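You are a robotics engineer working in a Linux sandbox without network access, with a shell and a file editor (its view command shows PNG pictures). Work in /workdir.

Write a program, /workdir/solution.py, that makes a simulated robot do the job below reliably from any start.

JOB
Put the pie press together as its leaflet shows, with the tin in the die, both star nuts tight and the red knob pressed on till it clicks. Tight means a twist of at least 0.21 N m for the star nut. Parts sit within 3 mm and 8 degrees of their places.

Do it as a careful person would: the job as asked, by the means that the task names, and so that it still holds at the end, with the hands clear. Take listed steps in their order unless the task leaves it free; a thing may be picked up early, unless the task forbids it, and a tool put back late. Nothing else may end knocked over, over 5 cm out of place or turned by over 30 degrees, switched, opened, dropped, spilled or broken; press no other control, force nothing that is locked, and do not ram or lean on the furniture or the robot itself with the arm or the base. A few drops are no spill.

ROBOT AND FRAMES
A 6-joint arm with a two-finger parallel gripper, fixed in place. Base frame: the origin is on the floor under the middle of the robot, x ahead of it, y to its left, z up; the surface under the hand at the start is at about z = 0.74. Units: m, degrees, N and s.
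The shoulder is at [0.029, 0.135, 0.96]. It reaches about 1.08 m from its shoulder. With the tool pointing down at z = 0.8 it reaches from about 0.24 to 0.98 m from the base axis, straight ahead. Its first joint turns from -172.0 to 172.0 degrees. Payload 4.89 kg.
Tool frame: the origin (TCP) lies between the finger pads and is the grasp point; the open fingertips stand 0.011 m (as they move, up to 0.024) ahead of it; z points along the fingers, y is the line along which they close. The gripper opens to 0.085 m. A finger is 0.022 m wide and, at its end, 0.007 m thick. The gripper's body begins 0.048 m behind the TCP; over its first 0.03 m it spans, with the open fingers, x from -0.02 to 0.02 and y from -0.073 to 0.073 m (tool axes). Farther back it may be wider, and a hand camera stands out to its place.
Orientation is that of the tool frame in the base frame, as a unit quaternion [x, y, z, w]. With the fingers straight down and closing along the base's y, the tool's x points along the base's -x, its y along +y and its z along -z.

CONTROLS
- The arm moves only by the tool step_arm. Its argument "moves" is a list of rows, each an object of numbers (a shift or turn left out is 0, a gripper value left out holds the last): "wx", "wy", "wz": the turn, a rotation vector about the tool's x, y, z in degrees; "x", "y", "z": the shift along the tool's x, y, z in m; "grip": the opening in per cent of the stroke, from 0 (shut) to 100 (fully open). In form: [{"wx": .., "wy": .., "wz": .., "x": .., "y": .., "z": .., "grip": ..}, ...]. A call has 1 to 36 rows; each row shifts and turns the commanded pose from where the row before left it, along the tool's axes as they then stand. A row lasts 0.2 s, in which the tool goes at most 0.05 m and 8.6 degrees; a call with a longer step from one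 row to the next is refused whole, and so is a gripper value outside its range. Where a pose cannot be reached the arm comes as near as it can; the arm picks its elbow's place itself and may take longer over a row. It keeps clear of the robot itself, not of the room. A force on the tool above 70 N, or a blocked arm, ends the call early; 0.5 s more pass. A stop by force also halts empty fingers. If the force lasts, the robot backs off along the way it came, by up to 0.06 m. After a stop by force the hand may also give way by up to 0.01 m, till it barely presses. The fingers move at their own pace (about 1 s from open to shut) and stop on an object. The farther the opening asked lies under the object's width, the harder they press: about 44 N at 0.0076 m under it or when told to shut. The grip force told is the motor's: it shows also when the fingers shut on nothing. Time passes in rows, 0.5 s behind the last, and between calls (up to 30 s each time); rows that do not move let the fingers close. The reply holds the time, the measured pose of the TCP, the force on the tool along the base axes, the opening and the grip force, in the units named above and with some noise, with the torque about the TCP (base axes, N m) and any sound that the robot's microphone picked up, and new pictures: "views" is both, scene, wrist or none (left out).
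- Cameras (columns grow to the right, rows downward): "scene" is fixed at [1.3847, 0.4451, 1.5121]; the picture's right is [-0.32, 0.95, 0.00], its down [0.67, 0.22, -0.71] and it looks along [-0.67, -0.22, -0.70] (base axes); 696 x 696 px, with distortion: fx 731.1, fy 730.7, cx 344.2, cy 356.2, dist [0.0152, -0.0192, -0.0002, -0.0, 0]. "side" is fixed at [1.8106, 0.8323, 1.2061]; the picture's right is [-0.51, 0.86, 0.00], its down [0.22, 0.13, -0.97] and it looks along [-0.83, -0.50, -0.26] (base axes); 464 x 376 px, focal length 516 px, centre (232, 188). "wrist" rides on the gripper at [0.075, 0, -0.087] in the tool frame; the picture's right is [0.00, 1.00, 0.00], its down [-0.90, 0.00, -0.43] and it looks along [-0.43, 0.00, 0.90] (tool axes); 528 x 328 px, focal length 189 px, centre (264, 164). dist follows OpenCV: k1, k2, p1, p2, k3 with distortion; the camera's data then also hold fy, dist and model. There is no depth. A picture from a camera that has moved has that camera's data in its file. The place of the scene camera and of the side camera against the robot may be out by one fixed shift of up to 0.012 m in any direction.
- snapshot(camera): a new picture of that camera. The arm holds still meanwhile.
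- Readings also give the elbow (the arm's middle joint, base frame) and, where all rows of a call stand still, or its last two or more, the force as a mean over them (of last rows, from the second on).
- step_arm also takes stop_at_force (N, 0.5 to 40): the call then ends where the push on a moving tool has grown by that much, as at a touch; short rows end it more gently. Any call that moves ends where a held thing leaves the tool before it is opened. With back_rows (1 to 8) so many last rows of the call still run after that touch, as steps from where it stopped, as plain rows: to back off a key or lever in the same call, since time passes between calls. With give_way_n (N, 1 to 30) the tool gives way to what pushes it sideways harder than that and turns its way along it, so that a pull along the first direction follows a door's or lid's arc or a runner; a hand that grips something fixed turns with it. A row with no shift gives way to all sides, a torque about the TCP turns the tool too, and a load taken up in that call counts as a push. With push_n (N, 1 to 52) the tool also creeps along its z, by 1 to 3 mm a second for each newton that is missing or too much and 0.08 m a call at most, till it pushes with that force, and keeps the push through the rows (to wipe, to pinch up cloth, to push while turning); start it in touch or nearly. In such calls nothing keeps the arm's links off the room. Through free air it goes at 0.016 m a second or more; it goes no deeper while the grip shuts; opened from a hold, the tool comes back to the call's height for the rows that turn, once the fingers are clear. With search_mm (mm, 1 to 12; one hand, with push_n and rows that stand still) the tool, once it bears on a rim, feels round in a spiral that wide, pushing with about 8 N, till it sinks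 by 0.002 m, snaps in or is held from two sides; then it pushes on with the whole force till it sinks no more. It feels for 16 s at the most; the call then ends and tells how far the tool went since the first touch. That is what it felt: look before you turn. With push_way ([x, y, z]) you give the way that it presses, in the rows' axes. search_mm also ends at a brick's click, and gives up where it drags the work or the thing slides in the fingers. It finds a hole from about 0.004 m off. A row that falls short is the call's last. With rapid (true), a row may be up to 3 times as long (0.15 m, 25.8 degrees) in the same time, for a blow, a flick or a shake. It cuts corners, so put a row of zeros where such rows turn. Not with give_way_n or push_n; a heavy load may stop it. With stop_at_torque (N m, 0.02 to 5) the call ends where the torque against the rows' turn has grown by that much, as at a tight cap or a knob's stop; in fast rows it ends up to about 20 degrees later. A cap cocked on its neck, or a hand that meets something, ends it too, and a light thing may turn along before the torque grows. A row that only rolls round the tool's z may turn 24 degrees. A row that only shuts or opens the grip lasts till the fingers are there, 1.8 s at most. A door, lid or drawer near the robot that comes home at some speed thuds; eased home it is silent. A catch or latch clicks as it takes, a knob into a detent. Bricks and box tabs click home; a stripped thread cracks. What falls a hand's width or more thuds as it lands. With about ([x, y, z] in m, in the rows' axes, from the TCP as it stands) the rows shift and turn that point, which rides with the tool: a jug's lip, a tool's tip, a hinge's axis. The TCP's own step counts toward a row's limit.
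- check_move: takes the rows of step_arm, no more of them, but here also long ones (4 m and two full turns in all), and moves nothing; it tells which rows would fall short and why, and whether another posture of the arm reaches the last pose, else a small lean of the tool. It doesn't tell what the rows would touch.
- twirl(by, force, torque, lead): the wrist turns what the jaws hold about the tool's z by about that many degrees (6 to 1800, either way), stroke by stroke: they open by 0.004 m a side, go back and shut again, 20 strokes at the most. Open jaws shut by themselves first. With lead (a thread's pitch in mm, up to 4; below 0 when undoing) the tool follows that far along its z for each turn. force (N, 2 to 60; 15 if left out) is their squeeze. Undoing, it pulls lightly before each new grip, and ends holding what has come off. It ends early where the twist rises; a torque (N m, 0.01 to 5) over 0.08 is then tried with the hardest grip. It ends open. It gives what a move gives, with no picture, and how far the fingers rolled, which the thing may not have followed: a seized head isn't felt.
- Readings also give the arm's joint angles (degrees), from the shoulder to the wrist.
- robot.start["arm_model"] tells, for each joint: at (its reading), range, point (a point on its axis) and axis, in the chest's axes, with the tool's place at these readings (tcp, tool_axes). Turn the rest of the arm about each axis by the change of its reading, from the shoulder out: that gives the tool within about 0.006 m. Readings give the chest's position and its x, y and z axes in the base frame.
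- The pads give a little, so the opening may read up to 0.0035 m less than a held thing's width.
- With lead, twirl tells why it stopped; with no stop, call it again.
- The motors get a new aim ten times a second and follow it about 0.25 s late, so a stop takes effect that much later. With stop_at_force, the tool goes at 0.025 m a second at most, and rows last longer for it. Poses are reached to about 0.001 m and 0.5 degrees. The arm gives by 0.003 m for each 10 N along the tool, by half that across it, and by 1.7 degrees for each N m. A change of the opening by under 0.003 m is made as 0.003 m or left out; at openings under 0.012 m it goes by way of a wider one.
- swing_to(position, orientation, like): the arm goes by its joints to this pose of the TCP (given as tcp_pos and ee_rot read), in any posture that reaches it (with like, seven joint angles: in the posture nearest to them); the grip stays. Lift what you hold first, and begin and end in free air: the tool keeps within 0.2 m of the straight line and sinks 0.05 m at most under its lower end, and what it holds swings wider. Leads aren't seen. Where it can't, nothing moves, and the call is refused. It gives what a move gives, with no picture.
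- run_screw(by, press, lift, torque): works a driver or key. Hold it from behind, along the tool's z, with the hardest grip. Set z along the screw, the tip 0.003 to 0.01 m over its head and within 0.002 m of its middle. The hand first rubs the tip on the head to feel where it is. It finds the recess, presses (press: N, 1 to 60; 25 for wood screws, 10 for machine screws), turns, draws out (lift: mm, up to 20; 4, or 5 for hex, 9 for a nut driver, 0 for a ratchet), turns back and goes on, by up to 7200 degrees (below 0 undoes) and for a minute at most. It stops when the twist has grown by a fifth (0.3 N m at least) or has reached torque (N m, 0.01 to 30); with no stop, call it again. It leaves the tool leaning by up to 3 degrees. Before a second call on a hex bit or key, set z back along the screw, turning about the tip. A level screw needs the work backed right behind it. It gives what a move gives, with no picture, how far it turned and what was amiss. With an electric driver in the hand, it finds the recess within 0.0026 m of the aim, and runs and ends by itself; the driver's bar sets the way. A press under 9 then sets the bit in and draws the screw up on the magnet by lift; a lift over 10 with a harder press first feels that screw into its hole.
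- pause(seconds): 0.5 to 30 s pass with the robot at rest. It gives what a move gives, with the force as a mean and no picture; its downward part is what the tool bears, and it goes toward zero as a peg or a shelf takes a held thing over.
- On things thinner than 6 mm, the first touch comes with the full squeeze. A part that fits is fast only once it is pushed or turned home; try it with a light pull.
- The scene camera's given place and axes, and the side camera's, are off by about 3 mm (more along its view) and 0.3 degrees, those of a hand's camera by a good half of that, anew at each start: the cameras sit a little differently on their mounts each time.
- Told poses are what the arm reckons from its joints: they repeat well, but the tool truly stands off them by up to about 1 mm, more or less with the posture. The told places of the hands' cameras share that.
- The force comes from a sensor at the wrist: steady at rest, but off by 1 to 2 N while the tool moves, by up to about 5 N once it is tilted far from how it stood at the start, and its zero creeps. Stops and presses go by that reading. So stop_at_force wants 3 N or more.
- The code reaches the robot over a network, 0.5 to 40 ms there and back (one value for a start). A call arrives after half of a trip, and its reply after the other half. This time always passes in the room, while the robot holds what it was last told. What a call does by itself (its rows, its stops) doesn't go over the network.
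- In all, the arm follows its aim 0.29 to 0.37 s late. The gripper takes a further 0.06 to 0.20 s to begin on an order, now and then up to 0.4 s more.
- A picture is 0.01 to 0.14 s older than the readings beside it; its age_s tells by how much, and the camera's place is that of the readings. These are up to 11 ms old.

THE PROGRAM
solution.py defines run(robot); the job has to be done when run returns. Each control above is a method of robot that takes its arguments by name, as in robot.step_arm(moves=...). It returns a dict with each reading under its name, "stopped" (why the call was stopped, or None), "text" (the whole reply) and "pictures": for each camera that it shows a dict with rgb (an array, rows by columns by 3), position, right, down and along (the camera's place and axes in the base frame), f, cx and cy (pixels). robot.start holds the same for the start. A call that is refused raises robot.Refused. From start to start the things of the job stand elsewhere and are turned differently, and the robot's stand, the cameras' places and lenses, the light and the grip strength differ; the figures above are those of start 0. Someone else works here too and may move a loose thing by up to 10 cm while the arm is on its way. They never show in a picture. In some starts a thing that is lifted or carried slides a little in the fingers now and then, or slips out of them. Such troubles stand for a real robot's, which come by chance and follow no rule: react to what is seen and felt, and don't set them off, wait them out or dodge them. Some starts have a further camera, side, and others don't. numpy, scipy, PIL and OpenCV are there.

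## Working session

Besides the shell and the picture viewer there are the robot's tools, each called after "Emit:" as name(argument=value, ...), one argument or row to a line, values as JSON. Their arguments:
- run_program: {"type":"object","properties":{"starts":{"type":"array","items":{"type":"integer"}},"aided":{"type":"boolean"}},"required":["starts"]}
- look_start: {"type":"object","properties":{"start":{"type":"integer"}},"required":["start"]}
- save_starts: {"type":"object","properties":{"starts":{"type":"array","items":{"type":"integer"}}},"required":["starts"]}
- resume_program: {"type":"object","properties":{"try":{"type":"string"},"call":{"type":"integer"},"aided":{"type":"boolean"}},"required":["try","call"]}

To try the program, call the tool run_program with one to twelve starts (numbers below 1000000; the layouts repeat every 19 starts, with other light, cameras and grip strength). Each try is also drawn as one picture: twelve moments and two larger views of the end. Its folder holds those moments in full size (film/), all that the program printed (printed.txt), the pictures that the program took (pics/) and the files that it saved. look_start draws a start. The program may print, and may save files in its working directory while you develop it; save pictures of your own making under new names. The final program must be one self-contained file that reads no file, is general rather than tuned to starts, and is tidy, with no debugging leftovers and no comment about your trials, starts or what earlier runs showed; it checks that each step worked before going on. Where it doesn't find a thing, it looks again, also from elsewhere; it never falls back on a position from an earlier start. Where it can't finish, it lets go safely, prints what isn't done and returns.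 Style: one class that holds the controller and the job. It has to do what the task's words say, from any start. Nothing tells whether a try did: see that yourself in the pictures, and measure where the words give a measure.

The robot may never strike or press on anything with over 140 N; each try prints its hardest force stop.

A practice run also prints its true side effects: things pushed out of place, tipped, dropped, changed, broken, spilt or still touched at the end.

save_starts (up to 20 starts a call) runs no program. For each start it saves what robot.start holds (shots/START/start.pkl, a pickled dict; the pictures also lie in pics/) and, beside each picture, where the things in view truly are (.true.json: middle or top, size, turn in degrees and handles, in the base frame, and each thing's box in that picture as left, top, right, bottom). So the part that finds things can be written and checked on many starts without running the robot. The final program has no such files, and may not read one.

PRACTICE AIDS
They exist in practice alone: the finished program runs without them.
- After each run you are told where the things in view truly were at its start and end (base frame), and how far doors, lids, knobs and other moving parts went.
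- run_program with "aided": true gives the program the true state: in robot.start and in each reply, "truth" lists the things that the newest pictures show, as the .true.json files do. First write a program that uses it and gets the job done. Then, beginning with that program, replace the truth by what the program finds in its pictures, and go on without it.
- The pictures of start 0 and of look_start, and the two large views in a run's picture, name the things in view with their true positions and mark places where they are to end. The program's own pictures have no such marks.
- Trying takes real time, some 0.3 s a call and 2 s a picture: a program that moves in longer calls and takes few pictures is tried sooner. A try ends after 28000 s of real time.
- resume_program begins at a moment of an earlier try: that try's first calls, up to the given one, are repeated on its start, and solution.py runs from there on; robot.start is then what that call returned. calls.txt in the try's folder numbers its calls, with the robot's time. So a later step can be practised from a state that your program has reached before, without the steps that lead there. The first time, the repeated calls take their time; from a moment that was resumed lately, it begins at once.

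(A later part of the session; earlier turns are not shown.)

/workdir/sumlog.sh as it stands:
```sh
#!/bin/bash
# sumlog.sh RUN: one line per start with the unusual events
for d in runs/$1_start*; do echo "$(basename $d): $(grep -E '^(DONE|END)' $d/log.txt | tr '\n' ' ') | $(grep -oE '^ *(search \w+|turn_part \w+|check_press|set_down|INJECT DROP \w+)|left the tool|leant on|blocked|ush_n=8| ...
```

Emit:
run_program(
  starts=[40,41,42,43,44,45,46,47,48,49,50,51],
  aided=true,
)

```text
start 40: the program ran to its end; ended at 703 s after 338 calls; force stops 0; side effects: none; picture: runs/019_start40/film.png
truly, at the start (base frame, m): pie press base middle [0.653, 0.114, 0.81], turned 180.0 degrees; bottom die middle [0.737, -0.032, 0.758], turned 15.0 degrees; party pie tin middle [0.846, 0.002, 0.751], turned -140.0 degrees; crimping plate middle [0.863, 0.196, 0.756], turned 170.0 degrees; top punch middle [0.624, -0.021, 0.802], turned -107.0 degrees; crosshead middle [0.495, 0.312, 0.748], turned -178.0 degrees; guide bush middle [0.687, 0.231, 0.751], turned -96.0 degrees; stop collar middle [0.532, -0.069, 0.746], turned -51.0 degrees; spacer sleeve middle [0.832, 0.111, 0.761], turned -140.0 degrees; spacer sleeve middle [0.928, 0.114, 0.761], turned -154.0 degrees; star nut middle [0.481, 0.008, 0.748], turned -56.0 degrees; star nut middle [0.454, 0.156, 0.748], turned 51.0 degrees; palm knob middle [0.588, 0.233, 0.757], turned 102.0 degrees; pie press leaflet middle [0.629, -0.207, 0.873], turned -178.0 degrees
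truly, at the end (base frame, m): pie press base middle [0.653, 0.114, 0.81], turned 180.0 degrees; bottom die middle [0.653, 0.114, 0.777], turned 0.0 degrees; party pie tin middle [0.654, 0.115, 0.784], turned -123.0 degrees; crimping plate middle [0.653, 0.114, 0.799], turned 180.0 degrees; top punch middle [0.654, 0.114, 0.837], turned -93.0 degrees; crosshead middle [0.653, 0.115, 0.854], turned 180.0 degrees; guide bush middle [0.654, 0.114, 0.861], turned 164.0 degrees; stop collar middle [0.654, 0.114, 0.878], turned -52.0 degrees; spacer sleeve middle [0.581, 0.115, 0.825], turned -109.0 degrees; spacer sleeve middle [0.725, 0.114, 0.824], turned -154.0 degrees; star nut middle [0.581, 0.115, 0.87], turned 90.0 degrees; star nut middle [0.725, 0.114, 0.87], turned 82.0 degrees; palm knob middle [0.654, 0.114, 0.904], turned 87.0 degrees; plate rest middle [0.863, 0.196, 0.746], turned 170.0 degrees; pie press leaflet middle [0.629, -0.207, 0.873], turned -178.0 degrees
truly, parts that move: white pastry box lid flap turns from 90 (shut) to 0 (open) degrees: 0 at the start, 0 to 0 on the way, 0 at the end; white pastry box left lid wing turns from 90 (shut) to 0 (open) degrees: 0 at the start, 0 to 0 on the way, 0 at the end; white pastry box lid turns from 90 (shut) to 0 (open) degrees: 0 at the start, 0 to 0 on the way, 0 at the end; white pastry box right lid wing turns from 90 (shut) to 0 (open) degrees: 0 at the start, 0 to 0 on the way, 0 at the end
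The pie press is put together.

start 41: the program ran to its end; ended at 795 s after 356 calls; force stops 0; side effects: none; picture: runs/019_start41/film.png
truly, at the start (base frame, m): pie press base middle [0.696, 0.067, 0.81], turned -13.0 degrees; bottom die middle [0.906, 0.098, 0.758], turned 95.0 degrees; party pie tin middle [0.944, 0.184, 0.751], turned -45.0 degrees; crimping plate middle [0.807, 0.338, 0.756], turned -168.0 degrees; top punch middle [0.457, -0.065, 0.802], turned -74.0 degrees; crosshead middle [0.576, 0.314, 0.748], turned -169.0 degrees; guide bush middle [0.449, 0.369, 0.751], turned -10.0 degrees; stop collar middle [0.454, 0.259, 0.746], turned 115.0 degrees; spacer sleeve middle [0.859, 0.209, 0.761], turned 140.0 degrees; spacer sleeve middle [0.978, 0.059, 0.761], turned -62.0 degrees; star nut middle [0.525, 0.094, 0.748], turned 64.0 degrees; star nut middle [0.648, 0.21, 0.748], turned -133.0 degrees; palm knob middle [0.537, 0.183, 0.757], turned -163.0 degrees
truly, at the end (base frame, m): pie press base middle [0.695, 0.066, 0.81], turned -13.0 degrees; bottom die middle [0.696, 0.066, 0.777], turned 127.0 degrees; party pie tin middle [0.696, 0.067, 0.784], turned -58.0 degrees; crimping plate middle [0.695, 0.066, 0.799], turned 167.0 degrees; top punch middle [0.696, 0.067, 0.837], turned -57.0 degrees; crosshead middle [0.695, 0.066, 0.854], turned 167.0 degrees; guide bush middle [0.695, 0.067, 0.861], turned 69.0 degrees; stop collar middle [0.696, 0.067, 0.878], turned -31.0 degrees; spacer sleeve middle [0.766, 0.05, 0.825], turned 128.0 degrees; spacer sleeve middle [0.625, 0.082, 0.824], turned -68.0 degrees; star nut middle [0.625, 0.082, 0.869], turned -95.0 degrees; star nut middle [0.766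, 0.05, 0.87], turned -59.0 degrees; palm knob middle [0.695, 0.067, 0.904], turned -177.0 degrees; pie press leaflet middle [0.739, -0.141, 0.873], turned 178.0 degrees; plate rest middle [0.807, 0.338, 0.746], turned -168.0 degrees
truly, parts that move: white pastry box lid flap turns from 90 (shut) to 0 (open) degrees: 0 at the start, 0 to 0 on the way, 0 at the end; white pastry box left lid wing turns from 90 (shut) to 0 (open) degrees: 0 at the start, 0 to 0 on the way, 0 at the end; white pastry box lid turns from 90 (shut) to 0 (open) degrees: 0 at the start, 0 to 0 on the way, 0 at the end; white pastry box right lid wing turns from 90 (shut) to 0 (open) degrees: 0 at the start, 0 to 0 on the way, 0 at the end
The pie press is put together.

start 42: the program ran to its end; ended at 699 s after 335 calls; force stops 0; side effects: none; picture: runs/019_start42/film.png
truly, at the start (base frame, m): pie press base middle [0.607, 0.157, 0.81], turned -171.0 degrees; bottom die middle [0.782, 0.173, 0.758], turned -31.0 degrees; party pie tin middle [0.871, -0.011, 0.751], turned 43.0 degrees; crimping plate middle [0.758, 0.323, 0.756], turned -180.0 degrees; top punch middle [0.435, 0.078, 0.802], turned 61.0 degrees; crosshead middle [0.466, 0.341, 0.748], turned -178.0 degrees; guide bush middle [0.441, 0.257, 0.751], turned -31.0 degrees; stop collar middle [0.514, 0.277, 0.746], turned -86.0 degrees; spacer sleeve middle [0.792, -0.018, 0.761], turned -17.0 degrees; spacer sleeve middle [0.701, 0.012, 0.761], turned -85.0 degrees; star nut middle [0.598, 0.293, 0.748], turned 42.0 degrees; star nut middle [0.593, 0.035, 0.748], turned 69.0 degrees; palm knob middle [0.52, 0.013, 0.757], turned -179.0 degrees
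truly, at the end (base frame, m): pie press base middle [0.607, 0.157, 0.81], turned -171.0 degrees; bottom die middle [0.607, 0.157, 0.777], turned -42.0 degrees; party pie tin middle [0.607, 0.158, 0.784], turned 65.0 degrees; crimping plate middle [0.606, 0.157, 0.799], turned -171.0 degrees; top punch middle [0.608, 0.158, 0.837], turned 85.0 degrees; crosshead middle [0.607, 0.158, 0.854], turned -171.0 degrees; guide bush middle [0.608, 0.158, 0.861], turned -120.0 degrees; stop collar middle [0.608, 0.157, 0.878], turned -93.0 degrees; spacer sleeve middle [0.536, 0.146, 0.825], turned -7.0 degrees; spacer sleeve middle [0.678, 0.168, 0.824], turned -64.0 degrees; star nut middle [0.536, 0.146, 0.87], turned 154.0 degrees; star nut middle [0.678, 0.168, 0.87], turned -45.0 degrees; palm knob middle [0.608, 0.158, 0.904], turned -155.0 degrees; plate rest middle [0.758, 0.324, 0.746], turned -180.0 degrees; pie press leaflet middle [0.56, -0.158, 0.873], turned 179.0 degrees; white pastry box lid flap middle [0.912, 0.235, 0.741], turned to 0.0 degrees (shut 90.0, open 0.0)
truly, parts that move: white pastry box lid flap turns from 90 (shut) to 0 (open) degrees: 0 at the start, 0 to 0 on the way, 0 at the end; white pastry box lid turns from 90 (shut) to 0 (open) degrees: 0 at the start, 0 to 0 on the way, 0 at the end; white pastry box left lid wing turns from 90 (shut) to 0 (open) degrees: 0 at the start, 0 to 0 on the way, 0 at the end; white pastry box right lid wing turns from 90 (shut) to 0 (open) degrees: 0 at the start, 0 to 0 on the way, 0 at the end
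The pie press is put together.

start 43: the program ran to its end; ended at 821 s after 373 calls; force stops 0; side effects: none; picture: runs/019_start43/film.png
truly, at the start (base frame, m): pie press base middle [0.7, 0.156, 0.81], turned 178.0 degrees; bottom die middle [0.977, -0.04, 0.758], turned 63.0 degrees; party pie tin middle [0.874, -0.014, 0.751], turned 19.0 degrees; crimping plate middle [0.814, 0.275, 0.756], turned -172.0 degrees; top punch middle [0.502, 0.143, 0.802], turned 174.0 degrees; crosshead middle [0.597, 0.275, 0.748], turned -15.0 degrees; guide bush middle [0.52, -0.002, 0.751], turned 163.0 degrees; stop collar middle [0.561, 0.097, 0.746], turned 15.0 degrees; spacer sleeve middle [0.919, 0.2, 0.761], turned 8.0 degrees; spacer sleeve middle [0.879, 0.151, 0.761], turned -159.0 degrees; star nut middle [0.468, -0.052, 0.748], turned -85.0 degrees; star nut middle [0.424, 0.039, 0.748], turned 38.0 degrees; palm knob middle [0.752, 0.061, 0.757], turned 6.0 degrees; pie press leaflet middle [0.741, -0.192, 0.873], turned 180.0 degrees
truly, at the end (base frame, m): pie press base middle [0.7, 0.156, 0.81], turned 178.0 degrees; bottom die middle [0.7, 0.156, 0.777], turned 112.0 degrees; party pie tin middle [0.7, 0.157, 0.784], turned 41.0 degrees; crimping plate middle [0.7, 0.156, 0.799], turned 178.0 degrees; top punch middle [0.7, 0.156, 0.837], turned 173.0 degrees; crosshead middle [0.7, 0.156, 0.854], turned -2.0 degrees; guide bush middle [0.7, 0.156, 0.861], turned -92.0 degrees; stop collar middle [0.701, 0.156, 0.878], turned 12.0 degrees; spacer sleeve middle [0.628, 0.159, 0.825], turned 6.0 degrees; spacer sleeve middle [0.772, 0.153, 0.824], turned 168.0 degrees; star nut middle [0.628, 0.158, 0.87], turned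 85.0 degrees; star nut middle [0.772, 0.153, 0.869], turned -89.0 degrees; palm knob middle [0.701, 0.156, 0.904], turned -86.0 degrees; plate rest middle [0.814, 0.275, 0.746], turned -172.0 degrees; pie press leaflet middle [0.741, -0.192, 0.873], turned 180.0 degrees; white pastry box lid flap middle [1.012, 0.185, 0.741], turned to 0.0 degrees (shut 90.0, open 0.0)
truly, parts that move: white pastry box lid flap turns from 90 (shut) to 0 (open) degrees: 0 at the start, 0 to 0 on the way, 0 at the end; white pastry box lid turns from 90 (shut) to 0 (open) degrees: 0 at the start, 0 to 0 on the way, 0 at the end; white pastry box left lid wing turns from 90 (shut) to 0 (open) degrees: 0 at the start, 0 to 0 on the way, 0 at the end; white pastry box right lid wing turns from 90 (shut) to 0 (open) degrees: 0 at the start, 0 to 0 on the way, 0 at the end
The pie press is put together.

start 44: the program ran to its end; ended at 815 s after 368 calls; force stops 0; side effects: none; picture: runs/019_start44/film.png
truly, at the start (base frame, m): pie press base middle [0.683, 0.186, 0.81], turned -175.0 degrees; bottom die middle [0.867, 0.218, 0.758], turned -177.0 degrees; party pie tin middle [0.846, 0.056, 0.751], turned 66.0 degrees; crimping plate middle [0.795, 0.33, 0.756], turned -165.0 degrees; top punch middle [0.464, 0.187, 0.802], turned -25.0 degrees; crosshead middle [0.511, 0.33, 0.748], turned 174.0 degrees; guide bush middle [0.539, 0.215, 0.751], turned 148.0 degrees; stop collar middle [0.56, 0.393, 0.746], turned 75.0 degrees; spacer sleeve middle [0.882, 0.157, 0.761], turned -5.0 degrees; spacer sleeve middle [0.588, 0.08, 0.761], turned -83.0 degrees; star nut middle [0.448, 0.094, 0.748], turned -124.0 degrees; star nut middle [0.742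, 0.036, 0.748], turned 134.0 degrees; palm knob middle [0.971, 0.039, 0.757], turned -159.0 degrees; pie press leaflet middle [0.666, -0.12, 0.873], turned -178.0 degrees
truly, at the end (base frame, m): pie press base middle [0.683, 0.186, 0.81], turned -175.0 degrees; bottom die middle [0.684, 0.186, 0.777], turned -97.0 degrees; party pie tin middle [0.684, 0.186, 0.784], turned 68.0 degrees; crimping plate middle [0.683, 0.186, 0.799], turned -175.0 degrees; top punch middle [0.684, 0.186, 0.837], turned -20.0 degrees; crosshead middle [0.683, 0.186, 0.854], turned -176.0 degrees; guide bush middle [0.684, 0.186, 0.861], turned -162.0 degrees; stop collar middle [0.684, 0.186, 0.878], turned -8.0 degrees; spacer sleeve middle [0.612, 0.18, 0.825], turned 2.0 degrees; spacer sleeve middle [0.755, 0.192, 0.824], turned -78.0 degrees; star nut middle [0.755, 0.191, 0.87], turned 166.0 degrees; star nut middle [0.611, 0.18, 0.87], turned -118.0 degrees; palm knob middle [0.684, 0.186, 0.904], turned -140.0 degrees; plate rest middle [0.795, 0.33, 0.746], turned -165.0 degrees; pie press leaflet middle [0.666, -0.12, 0.873], turned -178.0 degrees; white pastry box lid flap middle [1.012, 0.235, 0.741], turned to 0.0 degrees (shut 90.0, open 0.0)
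truly, parts that move: white pastry box lid flap turns from 90 (shut) to 0 (open) degrees: 0 at the start, 0 to 0 on the way, 0 at the end; white pastry box lid turns from 90 (shut) to 0 (open) degrees: 0 at the start, 0 to 0 on the way, 0 at the end; white pastry box left lid wing turns from 90 (shut) to 0 (open) degrees: 0 at the start, 0 to 0 on the way, 0 at the end; white pastry box right lid wing turns from 90 (shut) to 0 (open) degrees: 0 at the start, 0 to 0 on the way, 0 at the end
The pie press is put together.

start 45: the program ran to its end; ended at 1345 s after 593 calls; force stops 0; side effects: none; picture: runs/019_start45/film.png
truly, at the start (base frame, m): pie press base middle [0.477, -0.617, 0.81], turned -11.0 degrees; bottom die middle [0.615, -0.756, 0.758], turned -154.0 degrees; party pie tin middle [0.654, -0.659, 0.751], turned 73.0 degrees; crimping plate middle [0.668, -0.467, 0.756], turned 167.0 degrees; top punch middle [0.255, -0.78, 0.802], turned -13.0 degrees; crosshead middle [0.307, -0.471, 0.748], turned -179.0 degrees; guide bush middle [0.277, -0.538, 0.751], turned 146.0 degrees; stop collar middle [0.528, -0.478, 0.746], turned 179.0 degrees; spacer sleeve middle [0.812, -0.713, 0.761], turned -17.0 degrees; spacer sleeve middle [0.704, -0.57, 0.761], turned -97.0 degrees; star nut middle [0.326, -0.747, 0.748], turned 61.0 degrees; star nut middle [0.529, -0.765, 0.748], turned -55.0 degrees; palm knob middle [0.256, -0.684, 0.757], turned 63.0 degrees
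truly, at the end (base frame, m): pie press base middle [0.477, -0.616, 0.81], turned -11.0 degrees; bottom die middle [0.477, -0.616, 0.777], turned 152.0 degrees; party pie tin middle [0.477, -0.616, 0.784], turned 81.0 degrees; crimping plate middle [0.477, -0.616, 0.799], turned 168.0 degrees; top punch middle [0.477, -0.616, 0.837], turned 5.0 degrees; crosshead middle [0.477, -0.616, 0.854], turned 168.0 degrees; guide bush middle [0.477, -0.617, 0.861], turned 113.0 degrees; stop collar middle [0.477, -0.617, 0.878], turned 77.0 degrees; spacer sleeve middle [0.407, -0.602, 0.824], turned -53.0 degrees; spacer sleeve middle [0.547, -0.631, 0.825], turned 12.0 degrees; star nut middle [0.547, -0.63, 0.87], turned 125.0 degrees; star nut middle [0.406, -0.602, 0.869], turned 156.0 degrees; palm knob middle [0.477, -0.616, 0.904], turned 82.0 degrees; plate rest middle [0.668, -0.467, 0.746], turned 167.0 degrees; pie press leaflet middle [0.546, -0.955, 0.873], turned -177.0 degrees; white pastry box lid flap middle [0.812, -0.565, 0.741], turned to 0.0 degrees (shut 90.0, open 0.0)
truly, parts that move: white pastry box lid flap turns from 90 (shut) to 0 (open) degrees: 0 at the start, 0 to 0 on the way, 0 at the end; white pastry box right lid wing turns from 90 (shut) to 0 (open) degrees: 0 at the start, 0 to 0 on the way, 0 at the end; white pastry box left lid wing turns from 90 (shut) to 0 (open) degrees: 0 at the start, 0 to 0 on the way, 0 at the end; white pastry box lid turns from 90 (shut) to 0 (open) degrees: 0 at the start, 0 to 0 on the way, 0 at the end
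The pie press is put together.

start 46: the program ran to its end; ended at 781 s after 353 calls; force stops 0; side effects: none; picture: runs/019_start46/film.png
truly, at the start (base frame, m): pie press base middle [0.713, 0.184, 0.81], turned -177.0 degrees; bottom die middle [0.999, 0.014, 0.758], turned 155.0 degrees; party pie tin middle [0.885, 0.218, 0.751], turned -158.0 degrees; crimping plate middle [0.796, 0.346, 0.756], turned -169.0 degrees; top punch middle [0.703, 0.022, 0.802], turned 3.0 degrees; crosshead middle [0.544, 0.374, 0.748], turned 171.0 degrees; guide bush middle [0.464, 0.089, 0.751], turned -57.0 degrees; stop collar middle [0.558, 0.195, 0.746], turned 84.0 degrees; spacer sleeve middle [0.559, 0.079, 0.761], turned 46.0 degrees; spacer sleeve middle [0.787, 0.068, 0.761], turned 135.0 degrees; star nut middle [0.439, 0.289, 0.748], turned -87.0 degrees; star nut middle [0.552, 0.012, 0.748], turned 146.0 degrees; palm knob middle [0.726, 0.085, 0.757], turned -73.0 degrees; pie press leaflet middle [0.653, -0.141, 0.873], turned -175.0 degrees
truly, at the end (base frame, m): pie press base middle [0.713, 0.184, 0.81], turned -178.0 degrees; bottom die middle [0.713, 0.184, 0.777], turned -113.0 degrees; party pie tin middle [0.713, 0.184, 0.784], turned -143.0 degrees; crimping plate middle [0.713, 0.184, 0.799], turned -178.0 degrees; top punch middle [0.713, 0.184, 0.837], turned 19.0 degrees; crosshead middle [0.713, 0.184, 0.854], turned -178.0 degrees; guide bush middle [0.713, 0.184, 0.861], turned 92.0 degrees; stop collar middle [0.714, 0.184, 0.878], turned -63.0 degrees; spacer sleeve middle [0.641, 0.181, 0.825], turned -105.0 degrees; spacer sleeve middle [0.785, 0.187, 0.824], turned 138.0 degrees; star nut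 middle [0.641, 0.181, 0.87], turned -155.0 degrees; star nut middle [0.785, 0.187, 0.87], turned 33.0 degrees; palm knob middle [0.714, 0.184, 0.904], turned -115.0 degrees; plate rest middle [0.796, 0.346, 0.746], turned -169.0 degrees; pie press leaflet middle [0.653, -0.141, 0.873], turned -175.0 degrees; white pastry box lid flap middle [1.012, 0.235, 0.741], turned to 0.0 degrees (shut 90.0, open 0.0)
truly, parts that move: white pastry box lid flap turns from 90 (shut) to 0 (open) degrees: 0 at the start, 0 to 0 on the way, 0 at the end; white pastry box lid turns from 90 (shut) to 0 (open) degrees: 0 at the start, 0 to 0 on the way, 0 at the end; white pastry box left lid wing turns from 90 (shut) to 0 (open) degrees: 0 at the start, 0 to 0 on the way, 0 at the end; white pastry box right lid wing turns from 90 (shut) to 0 (open) degrees: 0 at the start, 0 to 0 on the way, 0 at the end
The pie press is put together.

start 47: the program ran to its end; ended at 889 s after 404 calls; force stops 0; side effects: none; picture: runs/019_start47/film.png
truly, at the start (base frame, m): pie press base middle [0.63, 0.075, 0.81], turned 180.0 degrees; bottom die middle [0.797, 0.017, 0.758], turned 149.0 degrees; party pie tin middle [0.904, -0.012, 0.751], turned 155.0 degrees; crimping plate middle [0.768, 0.244, 0.756], turned 176.0 degrees; top punch middle [0.484, 0.15, 0.802], turned -177.0 degrees; crosshead middle [0.509, 0.245, 0.748], turned 179.0 degrees; guide bush middle [0.563, 0.295, 0.751], turned 179.0 degrees; stop collar middle [0.523, -0.03, 0.746], turned -112.0 degrees; spacer sleeve middle [0.783, 0.096, 0.761], turned 57.0 degrees; spacer sleeve middle [0.905, 0.072, 0.761], turned 37.0 degrees; star nut middle [0.457, -0.034, 0.748],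 turned -103.0 degrees; star nut middle [0.387, -0.094, 0.748], turned -95.0 degrees; palm knob middle [0.566, 0.172, 0.757], turned 129.0 degrees; plate rest middle [0.768, 0.244, 0.746], turned 176.0 degrees
truly, at the end (base frame, m): pie press base middle [0.63, 0.075, 0.81], turned -180.0 degrees; bottom die middle [0.63, 0.075, 0.777], turned 104.0 degrees; party pie tin middle [0.631, 0.075, 0.784], turned 153.0 degrees; crimping plate middle [0.63, 0.075, 0.799], turned -180.0 degrees; top punch middle [0.631, 0.075, 0.837], turned -176.0 degrees; crosshead middle [0.63, 0.075, 0.854], turned 180.0 degrees; guide bush middle [0.631, 0.075, 0.861], turned -17.0 degrees; stop collar middle [0.631, 0.075, 0.878], turned -81.0 degrees; spacer sleeve middle [0.558, 0.074, 0.825], turned 74.0 degrees; spacer sleeve middle [0.702, 0.075, 0.824], turned 37.0 degrees; star nut middle [0.702, 0.075, 0.87], turned 167.0 degrees; star nut middle [0.558, 0.075, 0.87], turned 45.0 degrees; palm knob middle [0.632, 0.075, 0.904], turned -155.0 degrees; plate rest middle [0.768, 0.244, 0.746], turned 176.0 degrees; pie press leaflet middle [0.609, -0.233, 0.873], turned 178.0 degrees; white pastry box lid flap middle [0.962, 0.135, 0.741], turned to 0.0 degrees (shut 90.0, open 0.0)
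truly, parts that move: white pastry box lid flap turns from 90 (shut) to 0 (open) degrees: 0 at the start, 0 to 0 on the way, 0 at the end; white pastry box left lid wing turns from 90 (shut) to 0 (open) degrees: 0 at the start, 0 to 0 on the way, 0 at the end; white pastry box lid turns from 90 (shut) to 0 (open) degrees: 0 at the start, 0 to 0 on the way, 0 at the end; white pastry box right lid wing turns from 90 (shut) to 0 (open) degrees: 0 at the start, 0 to 0 on the way, 0 at the end
The pie press is put together.

start 48: the program ran to its end; ended at 827 s after 384 calls; force stops 0; side effects: none; picture: runs/019_start48/film.png
truly, at the start (base frame, m): pie press base middle [0.73, 0.175, 0.81], turned 180.0 degrees; bottom die middle [0.881, 0.23, 0.758], turned 2.0 degrees; party pie tin middle [1.004, 0.12, 0.751], turned -64.0 degrees; crimping plate middle [0.842, 0.343, 0.756], turned -165.0 degrees; top punch middle [0.648, 0.083, 0.802], turned 77.0 degrees; crosshead middle [0.573, 0.36, 0.748], turned 174.0 degrees; guide bush middle [0.574, 0.045, 0.751], turned 40.0 degrees; stop collar middle [0.499, 0.187, 0.746], turned -101.0 degrees; spacer sleeve middle [0.897, 0.133, 0.761], turned 141.0 degrees; spacer sleeve middle [0.673, 0.299, 0.761], turned 72.0 degrees; star nut middle [0.597, 0.171, 0.748], turned 88.0 degrees; star nut middle [0.715, 0.076, 0.748], turned 111.0 degrees; palm knob middle [0.587, 0.261, 0.757], turned -43.0 degrees; pie press leaflet middle [0.695, -0.127, 0.873], turned 180.0 degrees
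truly, at the end (base frame, m): pie press base middle [0.73, 0.175, 0.81], turned 180.0 degrees; bottom die middle [0.73, 0.175, 0.777], turned 47.0 degrees; party pie tin middle [0.73, 0.176, 0.784], turned -64.0 degrees; crimping plate middle [0.73, 0.175, 0.799], turned 180.0 degrees; top punch middle [0.731, 0.175, 0.837], turned 77.0 degrees; crosshead middle [0.73, 0.175, 0.854], turned 180.0 degrees; guide bush middle [0.731, 0.175, 0.861], turned 54.0 degrees; stop collar middle [0.731, 0.175, 0.878], turned 45.0 degrees; spacer sleeve middle [0.658, 0.175, 0.825], turned 142.0 degrees; spacer sleeve middle [0.802, 0.175, 0.824], turned 71.0 degrees; star nut middle [0.802, 0.175, 0.87], turned -39.0 degrees; star nut middle [0.658, 0.175, 0.87], turned 156.0 degrees; palm knob middle [0.731, 0.175, 0.904], turned -58.0 degrees; plate rest middle [0.842, 0.343, 0.746], turned -165.0 degrees; pie press leaflet middle [0.695, -0.127, 0.873], turned 180.0 degrees; white pastry box lid flap middle [1.062, 0.235, 0.741], turned to 0.0 degrees (shut 90.0, open 0.0)
truly, parts that move: white pastry box lid flap turns from 90 (shut) to 0 (open) degrees: 0 at the start, 0 to 0 on the way, 0 at the end; white pastry box lid turns from 90 (shut) to 0 (open) degrees: 0 at the start, 0 to 0 on the way, 0 at the end; white pastry box left lid wing turns from 90 (shut) to 0 (open) degrees: 0 at the start, 0 to 0 on the way, 0 at the end; white pastry box right lid wing turns from 90 (shut) to 0 (open) degrees: 0 at the start, 0 to 0 on the way, 0 at the end
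The pie press is put together.

start 49: the program ran to its end; ended at 975 s after 441 calls; force stops 0; side effects: none; picture: runs/019_start49/film.png
truly, at the start (base frame, m): pie press base middle [0.682, 0.175, 0.81], turned -169.0 degrees; bottom die middle [0.959, 0.031, 0.758], turned 110.0 degrees; party pie tin middle [0.898, 0.217, 0.751], turned -82.0 degrees; crimping plate middle [0.803, 0.318, 0.756], turned -175.0 degrees; top punch middle [0.562, 0.014, 0.802], turned 53.0 degrees; crosshead middle [0.589, 0.316, 0.748], turned 176.0 degrees; guide bush middle [0.53, 0.252, 0.751], turned -48.0 degrees; stop collar middle [0.502, 0.096, 0.746], turned 106.0 degrees; spacer sleeve middle [0.911, 0.126, 0.761], turned 34.0 degrees; spacer sleeve middle [0.836, 0.157, 0.761], turned 36.0 degrees; star nut middle [0.453, 0.261, 0.748], turned 57.0 degrees; star nut middle [0.632, 0.037, 0.748], turned -69.0 degrees; palm knob middle [0.706, 0.031, 0.757], turned -15.0 degrees; pie press leaflet middle [0.661, -0.163, 0.873], turned 180.0 degrees
truly, at the end (base frame, m): pie press base middle [0.682, 0.175, 0.81], turned -169.0 degrees; bottom die middle [0.682, 0.174, 0.777], turned 76.0 degrees; party pie tin middle [0.682, 0.175, 0.784], turned -69.0 degrees; crimping plate middle [0.682, 0.175, 0.799], turned -169.0 degrees; top punch middle [0.683, 0.175, 0.837], turned 79.0 degrees; crosshead middle [0.683, 0.175, 0.854], turned -169.0 degrees; guide bush middle [0.683, 0.175, 0.861], turned -52.0 degrees; stop collar middle [0.683, 0.176, 0.878], turned 102.0 degrees; spacer sleeve middle [0.611, 0.161, 0.825], turned 32.0 degrees; spacer sleeve middle [0.752, 0.189, 0.824], turned 33.0 degrees; star nut middle [0.753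, 0.189, 0.87], turned 151.0 degrees; star nut middle [0.612, 0.161, 0.87], turned 68.0 degrees; palm knob middle [0.684, 0.175, 0.904], turned 10.0 degrees; plate rest middle [0.803, 0.318, 0.746], turned -175.0 degrees; pie press leaflet middle [0.661, -0.163, 0.873], turned 180.0 degrees; white pastry box lid flap middle [1.012, 0.235, 0.741], turned to 0.0 degrees (shut 90.0, open 0.0)
truly, parts that move: white pastry box lid flap turns from 90 (shut) to 0 (open) degrees: 0 at the start, 0 to 0 on the way, 0 at the end; white pastry box lid turns from 90 (shut) to 0 (open) degrees: 0 at the start, 0 to 0 on the way, 0 at the end; white pastry box left lid wing turns from 90 (shut) to 0 (open) degrees: 0 at the start, 0 to 0 on the way, 0 at the end; white pastry box right lid wing turns from 90 (shut) to 0 (open) degrees: 0 at the start, 0 to 0 on the way, 0 at the end
The pie press is put together.

start 50: the program ran to its end; ended at 844 s after 367 calls; force stops 0; side effects: none; picture: runs/019_start50/film.png
truly, at the start (base frame, m): pie press base middle [0.64, -0.173, 0.81], turned -135.0 degrees; bottom die middle [0.73, -0.002, 0.758], turned -70.0 degrees; party pie tin middle [0.883, -0.092, 0.751], turned 63.0 degrees; crimping plate middle [0.651, 0.069, 0.756], turned -124.0 degrees; top punch middle [0.652, -0.327, 0.802], turned -71.0 degrees; crosshead middle [0.435, -0.135, 0.748], turned -147.0 degrees; guide bush middle [0.533, -0.288, 0.751], turned -80.0 degrees; stop collar middle [0.692, -0.254, 0.746], turned 104.0 degrees; spacer sleeve middle [0.782, -0.202, 0.761], turned -137.0 degrees; spacer sleeve middle [0.837, -0.13, 0.761], turned 47.0 degrees; star nut middle [0.47, -0.256, 0.748], turned -17.0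 degrees; star nut middle [0.52, -0.154, 0.748], turned 1.0 degrees; palm knob middle [0.776, -0.092, 0.757], turned 14.0 degrees; plate rest middle [0.651, 0.069, 0.746], turned -124.0 degrees
truly, at the end (base frame, m): pie press base middle [0.64, -0.173, 0.81], turned -135.0 degrees; bottom die middle [0.64, -0.173, 0.777], turned -55.0 degrees; party pie tin middle [0.641, -0.173, 0.784], turned 60.0 degrees; crimping plate middle [0.64, -0.173, 0.799], turned -135.0 degrees; top punch middle [0.64, -0.174, 0.837], turned -57.0 degrees; crosshead middle [0.64, -0.173, 0.854], turned -135.0 degrees; guide bush middle [0.64, -0.174, 0.861], turned 53.0 degrees; stop collar middle [0.64, -0.174, 0.878], turned -48.0 degrees; spacer sleeve middle [0.691, -0.122, 0.824], turned -135.0 degrees; spacer sleeve middle [0.589, -0.224, 0.825], turned 48.0 degrees; star nut middle [0.691, -0.122, 0.87], turned -143.0 degrees; star nut middle [0.589, -0.224, 0.87], turned 87.0 degrees; palm knob middle [0.64, -0.173, 0.904], turned 13.0 degrees; plate rest middle [0.651, 0.069, 0.746], turned -124.0 degrees; pie press leaflet middle [0.838, -0.435, 0.873], turned -138.0 degrees; white pastry box lid flap middle [0.832, 0.104, 0.741], turned to 0.0 degrees (shut 90.0, open 0.0)
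truly, parts that move: white pastry box lid flap turns from 90 (shut) to 0 (open) degrees: 0 at the start, 0 to 0 on the way, 0 at the end; white pastry box left lid wing turns from 90 (shut) to 0 (open) degrees: 0 at the start, 0 to 0 on the way, 0 at the end; white pastry box lid turns from 90 (shut) to 0 (open) degrees: 0 at the start, 0 to 0 on the way, 0 at the end; white pastry box right lid wing turns from 90 (shut) to 0 (open) degrees: 0 at the start, 0 to 0 on the way, 0 at the end
The pie press is put together.

start 51: the program ran to its end; ended at 695 s after 336 calls; force stops 0; side effects: none; picture: runs/019_start51/film.png
truly, at the start (base frame, m): pie press base middle [0.68, 0.125, 0.81], turned 180.0 degrees; bottom die middle [0.835, 0.145, 0.758], turned -130.0 degrees; party pie tin middle [0.747, 0.002, 0.751], turned 96.0 degrees; crimping plate middle [0.805, 0.303, 0.756], turned 173.0 degrees; top punch middle [0.516, 0.17, 0.802], turned 112.0 degrees; crosshead middle [0.593, 0.301, 0.748], turned -180.0 degrees; guide bush middle [0.509, -0.04, 0.751], turned 180.0 degrees; stop collar middle [0.517, 0.046, 0.746], turned -33.0 degrees; spacer sleeve middle [0.861, 0.064, 0.761], turned 154.0 degrees; spacer sleeve middle [0.793, 0.227, 0.761], turned -86.0 degrees; star nut middle [0.605, 0.225, 0.748], turned 128.0 degrees; star nut middle [0.44, 0.115, 0.748], turned -154.0 degrees; palm knob middle [0.622, 0.002, 0.757], turned 160.0 degrees; pie press leaflet middle [0.79, -0.194, 0.873], turned -177.0 degrees
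truly, at the end (base frame, m): pie press base middle [0.68, 0.125, 0.81], turned 180.0 degrees; bottom die middle [0.68, 0.125, 0.777], turned -146.0 degrees; party pie tin middle [0.68, 0.125, 0.784], turned 111.0 degrees; crimping plate middle [0.68, 0.125, 0.799], turned 180.0 degrees; top punch middle [0.681, 0.125, 0.837], turned 112.0 degrees; crosshead middle [0.68, 0.125, 0.854], turned 180.0 degrees; guide bush middle [0.68, 0.125, 0.861], turned 105.0 degrees; stop collar middle [0.68, 0.125, 0.878], turned -78.0 degrees; spacer sleeve middle [0.608, 0.125, 0.825], turned 155.0 degrees; spacer sleeve middle [0.752, 0.125, 0.824], turned -133.0 degrees; star nut middle [0.752, 0.125, 0.87], turned -35.0 degrees; star nut middle [0.608, 0.125, 0.87], turned 97.0 degrees; palm knob middle [0.681, 0.125, 0.904], turned 175.0 degrees; plate rest middle [0.805, 0.303, 0.746], turned 173.0 degrees; pie press leaflet middle [0.79, -0.194, 0.873], turned -177.0 degrees; white pastry box lid flap middle [1.012, 0.185, 0.741], turned to 0.0 degrees (shut 90.0, open 0.0)
truly, parts that move: white pastry box lid flap turns from 90 (shut) to 0 (open) degrees: 0 at the start, 0 to 0 on the way, 0 at the end; white pastry box lid turns from 90 (shut) to 0 (open) degrees: 0 at the start, 0 to 0 on the way, 0 at the end; white pastry box left lid wing turns from 90 (shut) to 0 (open) degrees: 0 at the start, 0 to 0 on the way, 0 at the end; white pastry box right lid wing turns from 90 (shut) to 0 (open) degrees: 0 at the start, 0 to 0 on the way, 0 at the end
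The pie press is put together.
```

```bash
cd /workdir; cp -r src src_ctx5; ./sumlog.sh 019
```

```text
019_start40: DONE fitted 12 tight True clicked True END real 1401 s  |  ush_n=8, | nuts   1930 F  1930 F  357.8 T  123.1 T  5.236 T  2.56 T
019_start41: DONE fitted 12 tight True clicked True END real 1574 s  |  ush_n=8, search bush, ush_n=8, | nuts   1930 F  1930 F  385.7 T  141.9 T  0.6339 T  1.827 T
019_start42: DONE fitted 12 tight True clicked True END real 1370 s  |  | nuts   1930 F  1930 F  357.4 T  107.1 T  16 T  8.262 T
019_start43: DONE fitted 12 tight True clicked True END real 1489 s  |  ush_n=8, left the tool, check_press, search nut, | nuts   1930 F  1930 F  378.5 T  139.8 T  0.911 T  3.192 T
019_start44: DONE fitted 12 tight True clicked True END real 1518 s  |  left the tool, search bush, check_press, | nuts   1930 F  1930 F  353.1 T  120.4 T  18.36 T  12.42 T
019_start45: DONE fitted 12 tight True clicked True END real 2216 s  |  left the tool, search die, turn_part die, set_down, search die, turn_part die, left the tool, search die, turn_part die, set_down, search die, left the tool, search tin, left the tool, check_press, ush_n=8, search sleeve, turn_part sleeve, left the tool, search sleeve, turn_part sleeve, set_down, search sleeve, turn_part sleeve, set_down, search sleeve, turn_part sleeve, set_down, left the tool, search sleeve, turn_part sleeve, set_down, search sleeve, ush_n=8, | nuts   1930 F  1930 F  381.2 T  158 T  1.619 T  48.64 T  10.59 T  1.038 T
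019_start46: DONE fitted 12 tight True clicked True END real 1483 s  |  search sleeve, | nuts   1930 F  1930 F  362.2 T  118.3 T  1.209 T  8.58 T
019_start47: DONE fitted 12 tight True clicked True END real 1587 s  |  left the tool, search bush, check_press, turn_part bush, left the tool, search bush, turn_part bush, set_down, left the tool, search bush, | nuts   1930 F  1930 F  348.6 T  127 T  5.65 T  2.71 T
019_start48: DONE fitted 12 tight True clicked True END real 1592 s  |  left the tool, search collar, check_press, | nuts   1930 F  1930 F  363.3 T  114.6 T  8.637 T  20.32 T  10.05 T  5.736 T
019_start49: DONE fitted 12 tight True clicked True END real 1687 s  |  set_down, check_press, set_down, check_press, ush_n=8, left the tool, search crosshead, set_down, check_press, | nuts   1930 F  1930 F  359.1 T  127.8 T  1.781 T  3.025 T
019_start50: DONE fitted 12 tight True clicked True END real 1547 s  |  search sleeve, | nuts   1930 F  1930 F  356.7 T  142.8 T  0.8677 T  2.961 T
019_start51: DONE fitted 12 tight True clicked True END real 1355 s  |  | nuts   1930 F  1930 F  355.1 T  126.6 T  3.521 T  18.82 T
```

```bash
cd /workdir && grep -nE 'fit_part|set_down|check_press|left the tool|search ' runs/019_start49/log.txt | cut -c1-140
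```

```text
46:fit_part die 0
80:fit_part tin 0
114:fit_part plate 0
157:fit_part punch 0
181: set_down <562.0 13.6 838.4 h-15.0 l0.0>
188: check_press 
243:fit_part sleeve 72
279:fit_part sleeve -72
303: set_down <911.1 126.1 786.7 h0.0 l0.0>
310: check_press 
367:fit_part crosshead 0
383:  #192 t432 st6 <590.3 316.0 824.5 h-4.2 l0.3> F(-0.1 0.4 -0.2) M(-0.06 0.00 0.00) w26.4 g0 stopped in row 6: the held thing left the to
385: search crosshead
443:fit_part bush 0
478:fit_part nut 72
517:fit_part nut -72
541: set_down <632.2 36.8 768.4 h-8.9 l0.0>
548: check_press 
768:fit_part collar 0
802:fit_part knob 0
```

```bash
cd /workdir && sed -n '157,188p;279,311p;517,548p' runs/019_start49/log.txt | grep -v travel | cut -c1-200
```

```text
fit_part punch 0
 plan_grasp punch <0.0 0.0 34.7 y0.0 t0.0>
 = <0.0 -0.0 97.8 h-15.0 l0.0>
 pick punch <0.0 -0.0 97.8 h-15.0 l0.0> 0.012
   #76 t162 st10 <561.7 13.7 898.2 h-14.9 l0.3> F(-0.4 0.2 0.0) M(-0.04 -0.06 0.01) w24.4 g0 
  V24 #77 <561.7 13.7 898.2 h-15.0 l0.3> 
  refine punch -> (<561.4 13.8 740.0 y-0.0 t0.0> 0.717 240)
  #78 t164 st1 <561.6 13.8 889.9 h-14.9 l0.3> F(-1.1 0.0 -0.1) M(0.00 -0.16 0.00) w24.4 g0 
  #79 t167 st14,force=5 <561.9 13.7 838.2 h-14.9 l0.3> F(-0.5 0.1 0.0) M(-0.01 -0.08 0.01) w24.4 g0 
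  V25 #80 <561.9 13.7 838.3 h-15.0 l0.3> 
  refine punch -> (<561.8 13.8 740.0 y-0.0 t0.0> 0.8181 208)
  #81 t170 st1 <562.0 13.8 838.4 h-14.9 l0.2> F(-0.3 0.2 0.1) M(0.05 -0.12 -0.01) w12.0 g22 
  V26 #82 <562.0 13.8 838.4 h-15.0 l0.2> 
  refine punch -> (<561.8 13.7 740.0 y-0.0 t0.0> 0.7539 149)
  #83 t173 st7 <561.6 13.8 898.6 h-14.9 l0.3> F(0.1 -0.1 -2.1) M(0.03 0.00 -0.01) w12.0 g19 
 = True
 insert <0.0 0.0 34.7 y0.0 t0.0>
   #84 t176 st15 <682.5 175.4 1009.5 h11.1 l0.2> F(-0.3 0.3 -1.7) M(-0.04 -0.04 -0.01) w12.0 g19 
  V27 #85 <682.4 175.3 1009.7 h11.0 l0.1> <682.2 175.0 911.3 y26.0 t0.1>[('punch', [0.682, 0.175, 0.948], 0.886, 79.0, 0)]
  fit  -> ([-7e-05] 0.7714 147)
  fit  -> ([0.00579] 0.4145 176)
 = <0.0 0.0 34.7 y15.0 t0.0>
 set_down <562.0 13.6 838.4 h-15.0 l0.0>
   #86 t181 st14 <561.8 12.9 908.2 h-14.8 l0.1> F(-0.4 -0.1 -1.8) M(0.01 -0.07 -0.01) w12.0 g19 
  #87 t188 st36,force=5 <562.3 13.1 863.6 h-14.8 l0.1> F(-0.2 0.6 0.1) M(-0.10 -0.04 0.00) w12.0 g19 stopped in row 33: FORCE, as far along as the tool got
  #88 t189 st1 <562.3 13.1 863.6 h-14.8 l0.1> F(-0.2 0.6 0.1) M(-0.09 -0.03 0.00) w24.4 g0 
  #89 t191 st3 <562.3 13.3 878.3 h-14.8 l0.0> F(-0.3 0.5 -0.8) M(-0.07 -0.05 -0.02) w24.4 g0 
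  #90 t192 st5 <562.2 13.4 923.9 h-14.8 l0.0> F(-0.2 0.5 -0.7) M(-0.07 -0.02 -0.03) w24.4 g0 
 check_press 
fit_part sleeve -72
 plan_grasp sleeve <-72.0 0.0 62.8 y0.0 t0.0>
 = <0.0 0.0 46.2 h-0.0 l0.0>
 pick sleeve <0.0 0.0 46.2 h-0.0 l0.0> 0.0233
   #138 t306 st9 <911.3 125.2 845.9 h0.0 l0.5> F(-0.4 0.3 0.4) M(-0.04 -0.03 0.01) w34.8 g0 
  V44 #139 <911.4 125.3 846.2 h-0.1 l0.4> 
  refine sleeve -> (<910.8 126.0 740.0 y0.0 t0.0> 0.842 132)
  #140 t307 st1 <911.3 126.3 838.6 h-0.0 l0.2> F(0.3 0.4 0.5) M(-0.07 0.05 0.01) w34.8 g0 
  #141 t311 st14,force=5 <911.2 126.0 786.5 h-0.0 l0.3> F(0.4 0.6 0.3) M(-0.10 0.05 0.00) w34.8 g0 
  V45 #142 <911.2 126.0 786.7 h-0.0 l0.1> 
  refine sleeve -> (<911.3 125.8 740.0 y0.0 t0.0> 0.7415 132)
  #143 t313 st1 <911.2 126.0 786.7 h-0.0 l0.2> F(0.5 0.4 0.4) M(-0.06 0.08 0.00) w22.8 g19 
  V46 #144 <911.2 126.0 786.7 h-0.0 l0.2> 
  refine sleeve -> (<911.2 126.1 740.0 y0.0 t0.0> 0.7403 92)
  #145 t316 st7 <911.2 126.1 847.0 h-0.0 l0.2> F(0.1 0.0 -0.3) M(-0.01 0.01 -0.01) w22.8 g21 
 = True
 insert <-72.0 0.0 62.8 y0.0 t0.0>
   #146 t320 st18 <611.1 161.4 958.0 h-3.8 l0.5> F(0.3 -0.2 -0.4) M(0.04 0.05 0.01) w22.8 g21 
  V47 #147 <611.2 161.4 958.2 h-3.8 l0.4> <611.6 161.3 911.5 y-3.8 t0.4>[('sleeve', [0.611, 0.161, 0.92], 0.899, 32.0, 1)]
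  fit  -> ([-4e-05] 0.7318 92)
  fit  -> ([-0.00044] 0.2443 91)
 = <-72.0 0.0 62.8 y-15.0 t0.0>
 set_down <911.1 126.1 786.7 h0.0 l0.0>
   #148 t325 st18 <911.0 125.9 827.2 h0.0 l0.3> F(0.2 0.5 0.4) M(-0.09 0.03 0.02) w22.8 g21 
  #149 t330 st33,force=5 <911.4 125.1 799.3 h0.0 l0.3> F(0.4 0.3 0.5) M(-0.01 0.06 0.00) w22.8 g21 stopped in row 22: FORCE, as far along as the tool got
  #150 t332 st1 <911.4 125.0 799.3 h0.0 l0.3> F(0.3 0.2 0.3) M(-0.02 0.04 0.01) w35.2 g0 
  #151 t333 st3 <911.3 125.3 814.3 h0.0 l0.3> F(-0.1 0.4 -0.3) M(-0.04 -0.02 -0.02) w35.2 g0 
  #152 t334 st5 <911.0 125.8 859.2 h0.0 l0.3> F(-0.1 0.2 -0.3) M(-0.03 -0.01 0.02) w35.2 g0 
 check_press 
fit_part nut -72
 plan_grasp nut <-72.0 0.0 129.3 y0.0 t0.0>
 = <0.0 0.0 28.8 h-60.0 l0.0>
 pick nut <0.0 0.0 28.8 h-60.0 l0.0> 0.0315
   #254 t561 st12 <631.2 37.1 828.3 h-9.1 l0.2> F(0.5 0.1 1.2) M(-0.03 0.09 0.01) w43.9 g0 
  V81 #255 <631.1 37.0 828.4 h-9.0 l0.1> 
  refine nut -> (<631.9 36.6 740.0 y51.0 t0.0> 0.811 122)
  #256 t563 st1 <632.0 36.3 820.6 h-9.1 l0.1> F(0.1 0.0 0.7) M(0.00 0.01 0.02) w43.9 g0 
  #257 t566 st13,force=5 <632.3 36.7 768.5 h-9.1 l0.1> F(0.0 0.1 0.9) M(-0.01 0.00 0.00) w43.9 g0 
  V82 #258 <632.2 36.7 768.3 h-9.1 l0.1> 
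  refine nut -> (<632.1 36.9 740.0 y51.1 t0.0> 0.7739 115)
  #259 t569 st1 <632.2 36.7 768.4 h-9.1 l0.1> F(-0.1 0.1 0.9) M(-0.02 -0.01 0.01) w31.9 g22 
  V83 #260 <632.2 36.7 768.4 h-9.0 l0.1> 
  refine nut -> (<632.1 36.8 740.0 y51.4 t0.0> 0.6915 115)
  #261 t572 st6 <631.8 36.6 828.7 h-9.1 l0.1> F(0.0 0.1 -0.1) M(-0.02 0.01 0.00) w31.9 g21 
 = True
 insert <-72.0 0.0 129.3 y0.0 t0.0>
   #262 t575 st10 <611.5 161.6 938.9 h10.4 l0.1> F(0.0 0.2 0.5) M(-0.03 0.01 0.02) w31.2 g19 
  V84 #263 <611.5 161.4 938.8 h10.4 l0.2> <611.4 161.3 910.4 y70.7 t0.2>[('nut', [0.611, 0.161, 0.919], 0.911, -37.0, 0)]
  fit  -> ([2e-05] 0.6792 115)
  fit  -> ([9e-05] 0.2301 115)
 = <-72.0 0.0 129.3 y60.0 t0.0>
 set_down <632.2 36.8 768.4 h-8.9 l0.0>
   #264 t578 st11 <632.8 36.9 798.2 h-8.7 l0.4> F(0.1 -0.1 0.5) M(-0.01 0.03 0.02) w31.2 g19 
  #265 t584 st26,force=5 <633.2 37.2 768.2 h-8.7 l0.3> F(0.0 -0.1 1.3) M(0.05 0.01 0.02) w31.2 g19 stopped in row 23: FORCE, as far along as the tool got
  #266 t585 st1 <633.1 37.2 768.2 h-8.7 l0.3> F(0.1 -0.2 0.8) M(0.02 0.01 0.02) w43.2 g0 
  #267 t586 st4 <632.7 37.1 783.3 h-8.7 l0.4> F(0.0 0.1 -0.1) M(-0.01 -0.01 0.00) w43.2 g0 
  #268 t588 st5 <632.2 37.4 828.4 h-8.7 l0.4> F(0.5 0.2 0.6) M(-0.04 0.09 0.00) w43.2 g0 
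 check_press 
```

```bash
cd /workdir && for s in 42 48; do grep -A400 tighten_nuts runs/019_start$s/log.txt | grep -E 'orque=0\.[23]|= \(' | tail -9 | cut -c1-250; echo; done; grep -A30 press_knob runs/019_start42/log.txt | cut -c1-220
```

```text
  #263 t562 st36,orque=0.3 <677.9 169.2 890.4 h-114.8 l0.3> F(0.4 4.1 0.2) M(0.03 -0.16 0.09) w32.0 g33 
  #264 t565 st12,orque=0.26 <678.1 168.9 890.2 h-158.7 l0.2> F(2.8 2.2 -0.2) M(0.01 -0.08 0.11) w32.0 g34 
  #268 t576 st36,orque=0.33 <678.0 168.6 890.9 h131.5 l0.4> F(-0.6 -0.6 0.5) M(0.18 -0.03 -0.12) w32.0 g40 stopped in row 10: the torque grew by the amount asked; the commanded pose is now the measured one
 = (357.4 True)
  #277 t597 st36,orque=0.31 <535.8 146.1 891.8 h55.9 l0.3> F(-0.3 0.2 -0.2) M(-0.08 -0.10 -0.13) w30.8 g40 stopped in row 30: the torque grew by the amount asked; the commanded pose is now the measured one
 = (107.1 True)
 = (16 True)
  #295 t625 st36,orque=0.31 <536.4 145.8 891.7 h155.5 l0.3> F(-0.2 0.9 0.1) M(0.05 -0.06 -0.08) w32.0 g40 stopped in row 3: the torque grew by the amount asked; the commanded pose is now the measured one
 = (8.262 True)

  #277 t611 st36,orque=0.34 <657.8 174.7 891.5 h51.6 l0.3> F(-2.0 0.5 2.0) M(-0.02 -0.04 -0.16) w32.0 g46 stopped in row 32: the torque grew by the amount asked; the commanded pose is now the measured one
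 = (114.6 True)
  #286 t626 st36,orque=0.29 <802.6 174.3 890.5 h156.7 l0.2> F(-0.8 -0.1 1.3) M(-0.03 0.01 -0.39) w30.8 g35 stopped in row 3: the torque grew by the amount asked; the commanded pose is now the measured one
 = (8.637 True)
  #295 t640 st36,orque=0.36 <657.9 174.7 890.9 h145.4 l0.4> F(-0.6 0.7 1.1) M(0.13 -0.02 -0.28) w30.8 g37 stopped in row 8: the torque grew by the amount asked; the commanded pose is now the measured one
 = (20.32 True)
 = (10.05 True)
  #313 t666 st36,orque=0.31 <657.9 174.7 891.3 h160.5 l0.2> F(0.4 0.9 1.1) M(0.00 0.05 -0.23) w31.6 g39 stopped in row 3: the torque grew by the amount asked; the commanded pose is now the measured one
 = (5.736 True)

press_knob knob
 #330 t690 st1 <607.1 157.6 974.8 h8.9 l0.3> F(-0.5 0.5 -0.6) M(-0.05 -0.10 0.01) w0.0 g33 
 travel <607.6 157.3 966.0 h9.0 l0.0>
  #331 t691 st3 <607.0 157.5 965.6 h8.9 l0.2> F(-0.5 -0.1 0.2) M(0.02 -0.09 0.02) w0.0 g33 
 #332 t692 st1 <607.4 157.4 953.3 h8.9 l0.2> F(-0.4 0.0 0.2) M(-0.01 -0.07 0.02) w0.0 g33 
 #333 t695 st14,force=5 <607.9 157.5 946.6 h8.9 l0.2> F(-0.2 -0.1 0.8) M(0.02 -0.02 0.00) w0.0 g33 stopped in row 11: FORCE, as far along as the tool got
 #334 t696 st5,ush_n=20,h_way=(0.000551 0.0006453 1) <608.7 157.4 945.3 h8.9 l0.4> F(-1.2 0.5 15.8) M(-0.01 0.07 0.01) w0.0 g31 heard: snap
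withdraw 
 #335 t699 st11 <607.4 157.0 1041.0 h8.8 l0.3> F(0.2 0.0 -0.6) M(0.01 -0.01 0.00) w0.0 g33 
DONE fitted 12 tight True clicked True
END real 1370 s
```

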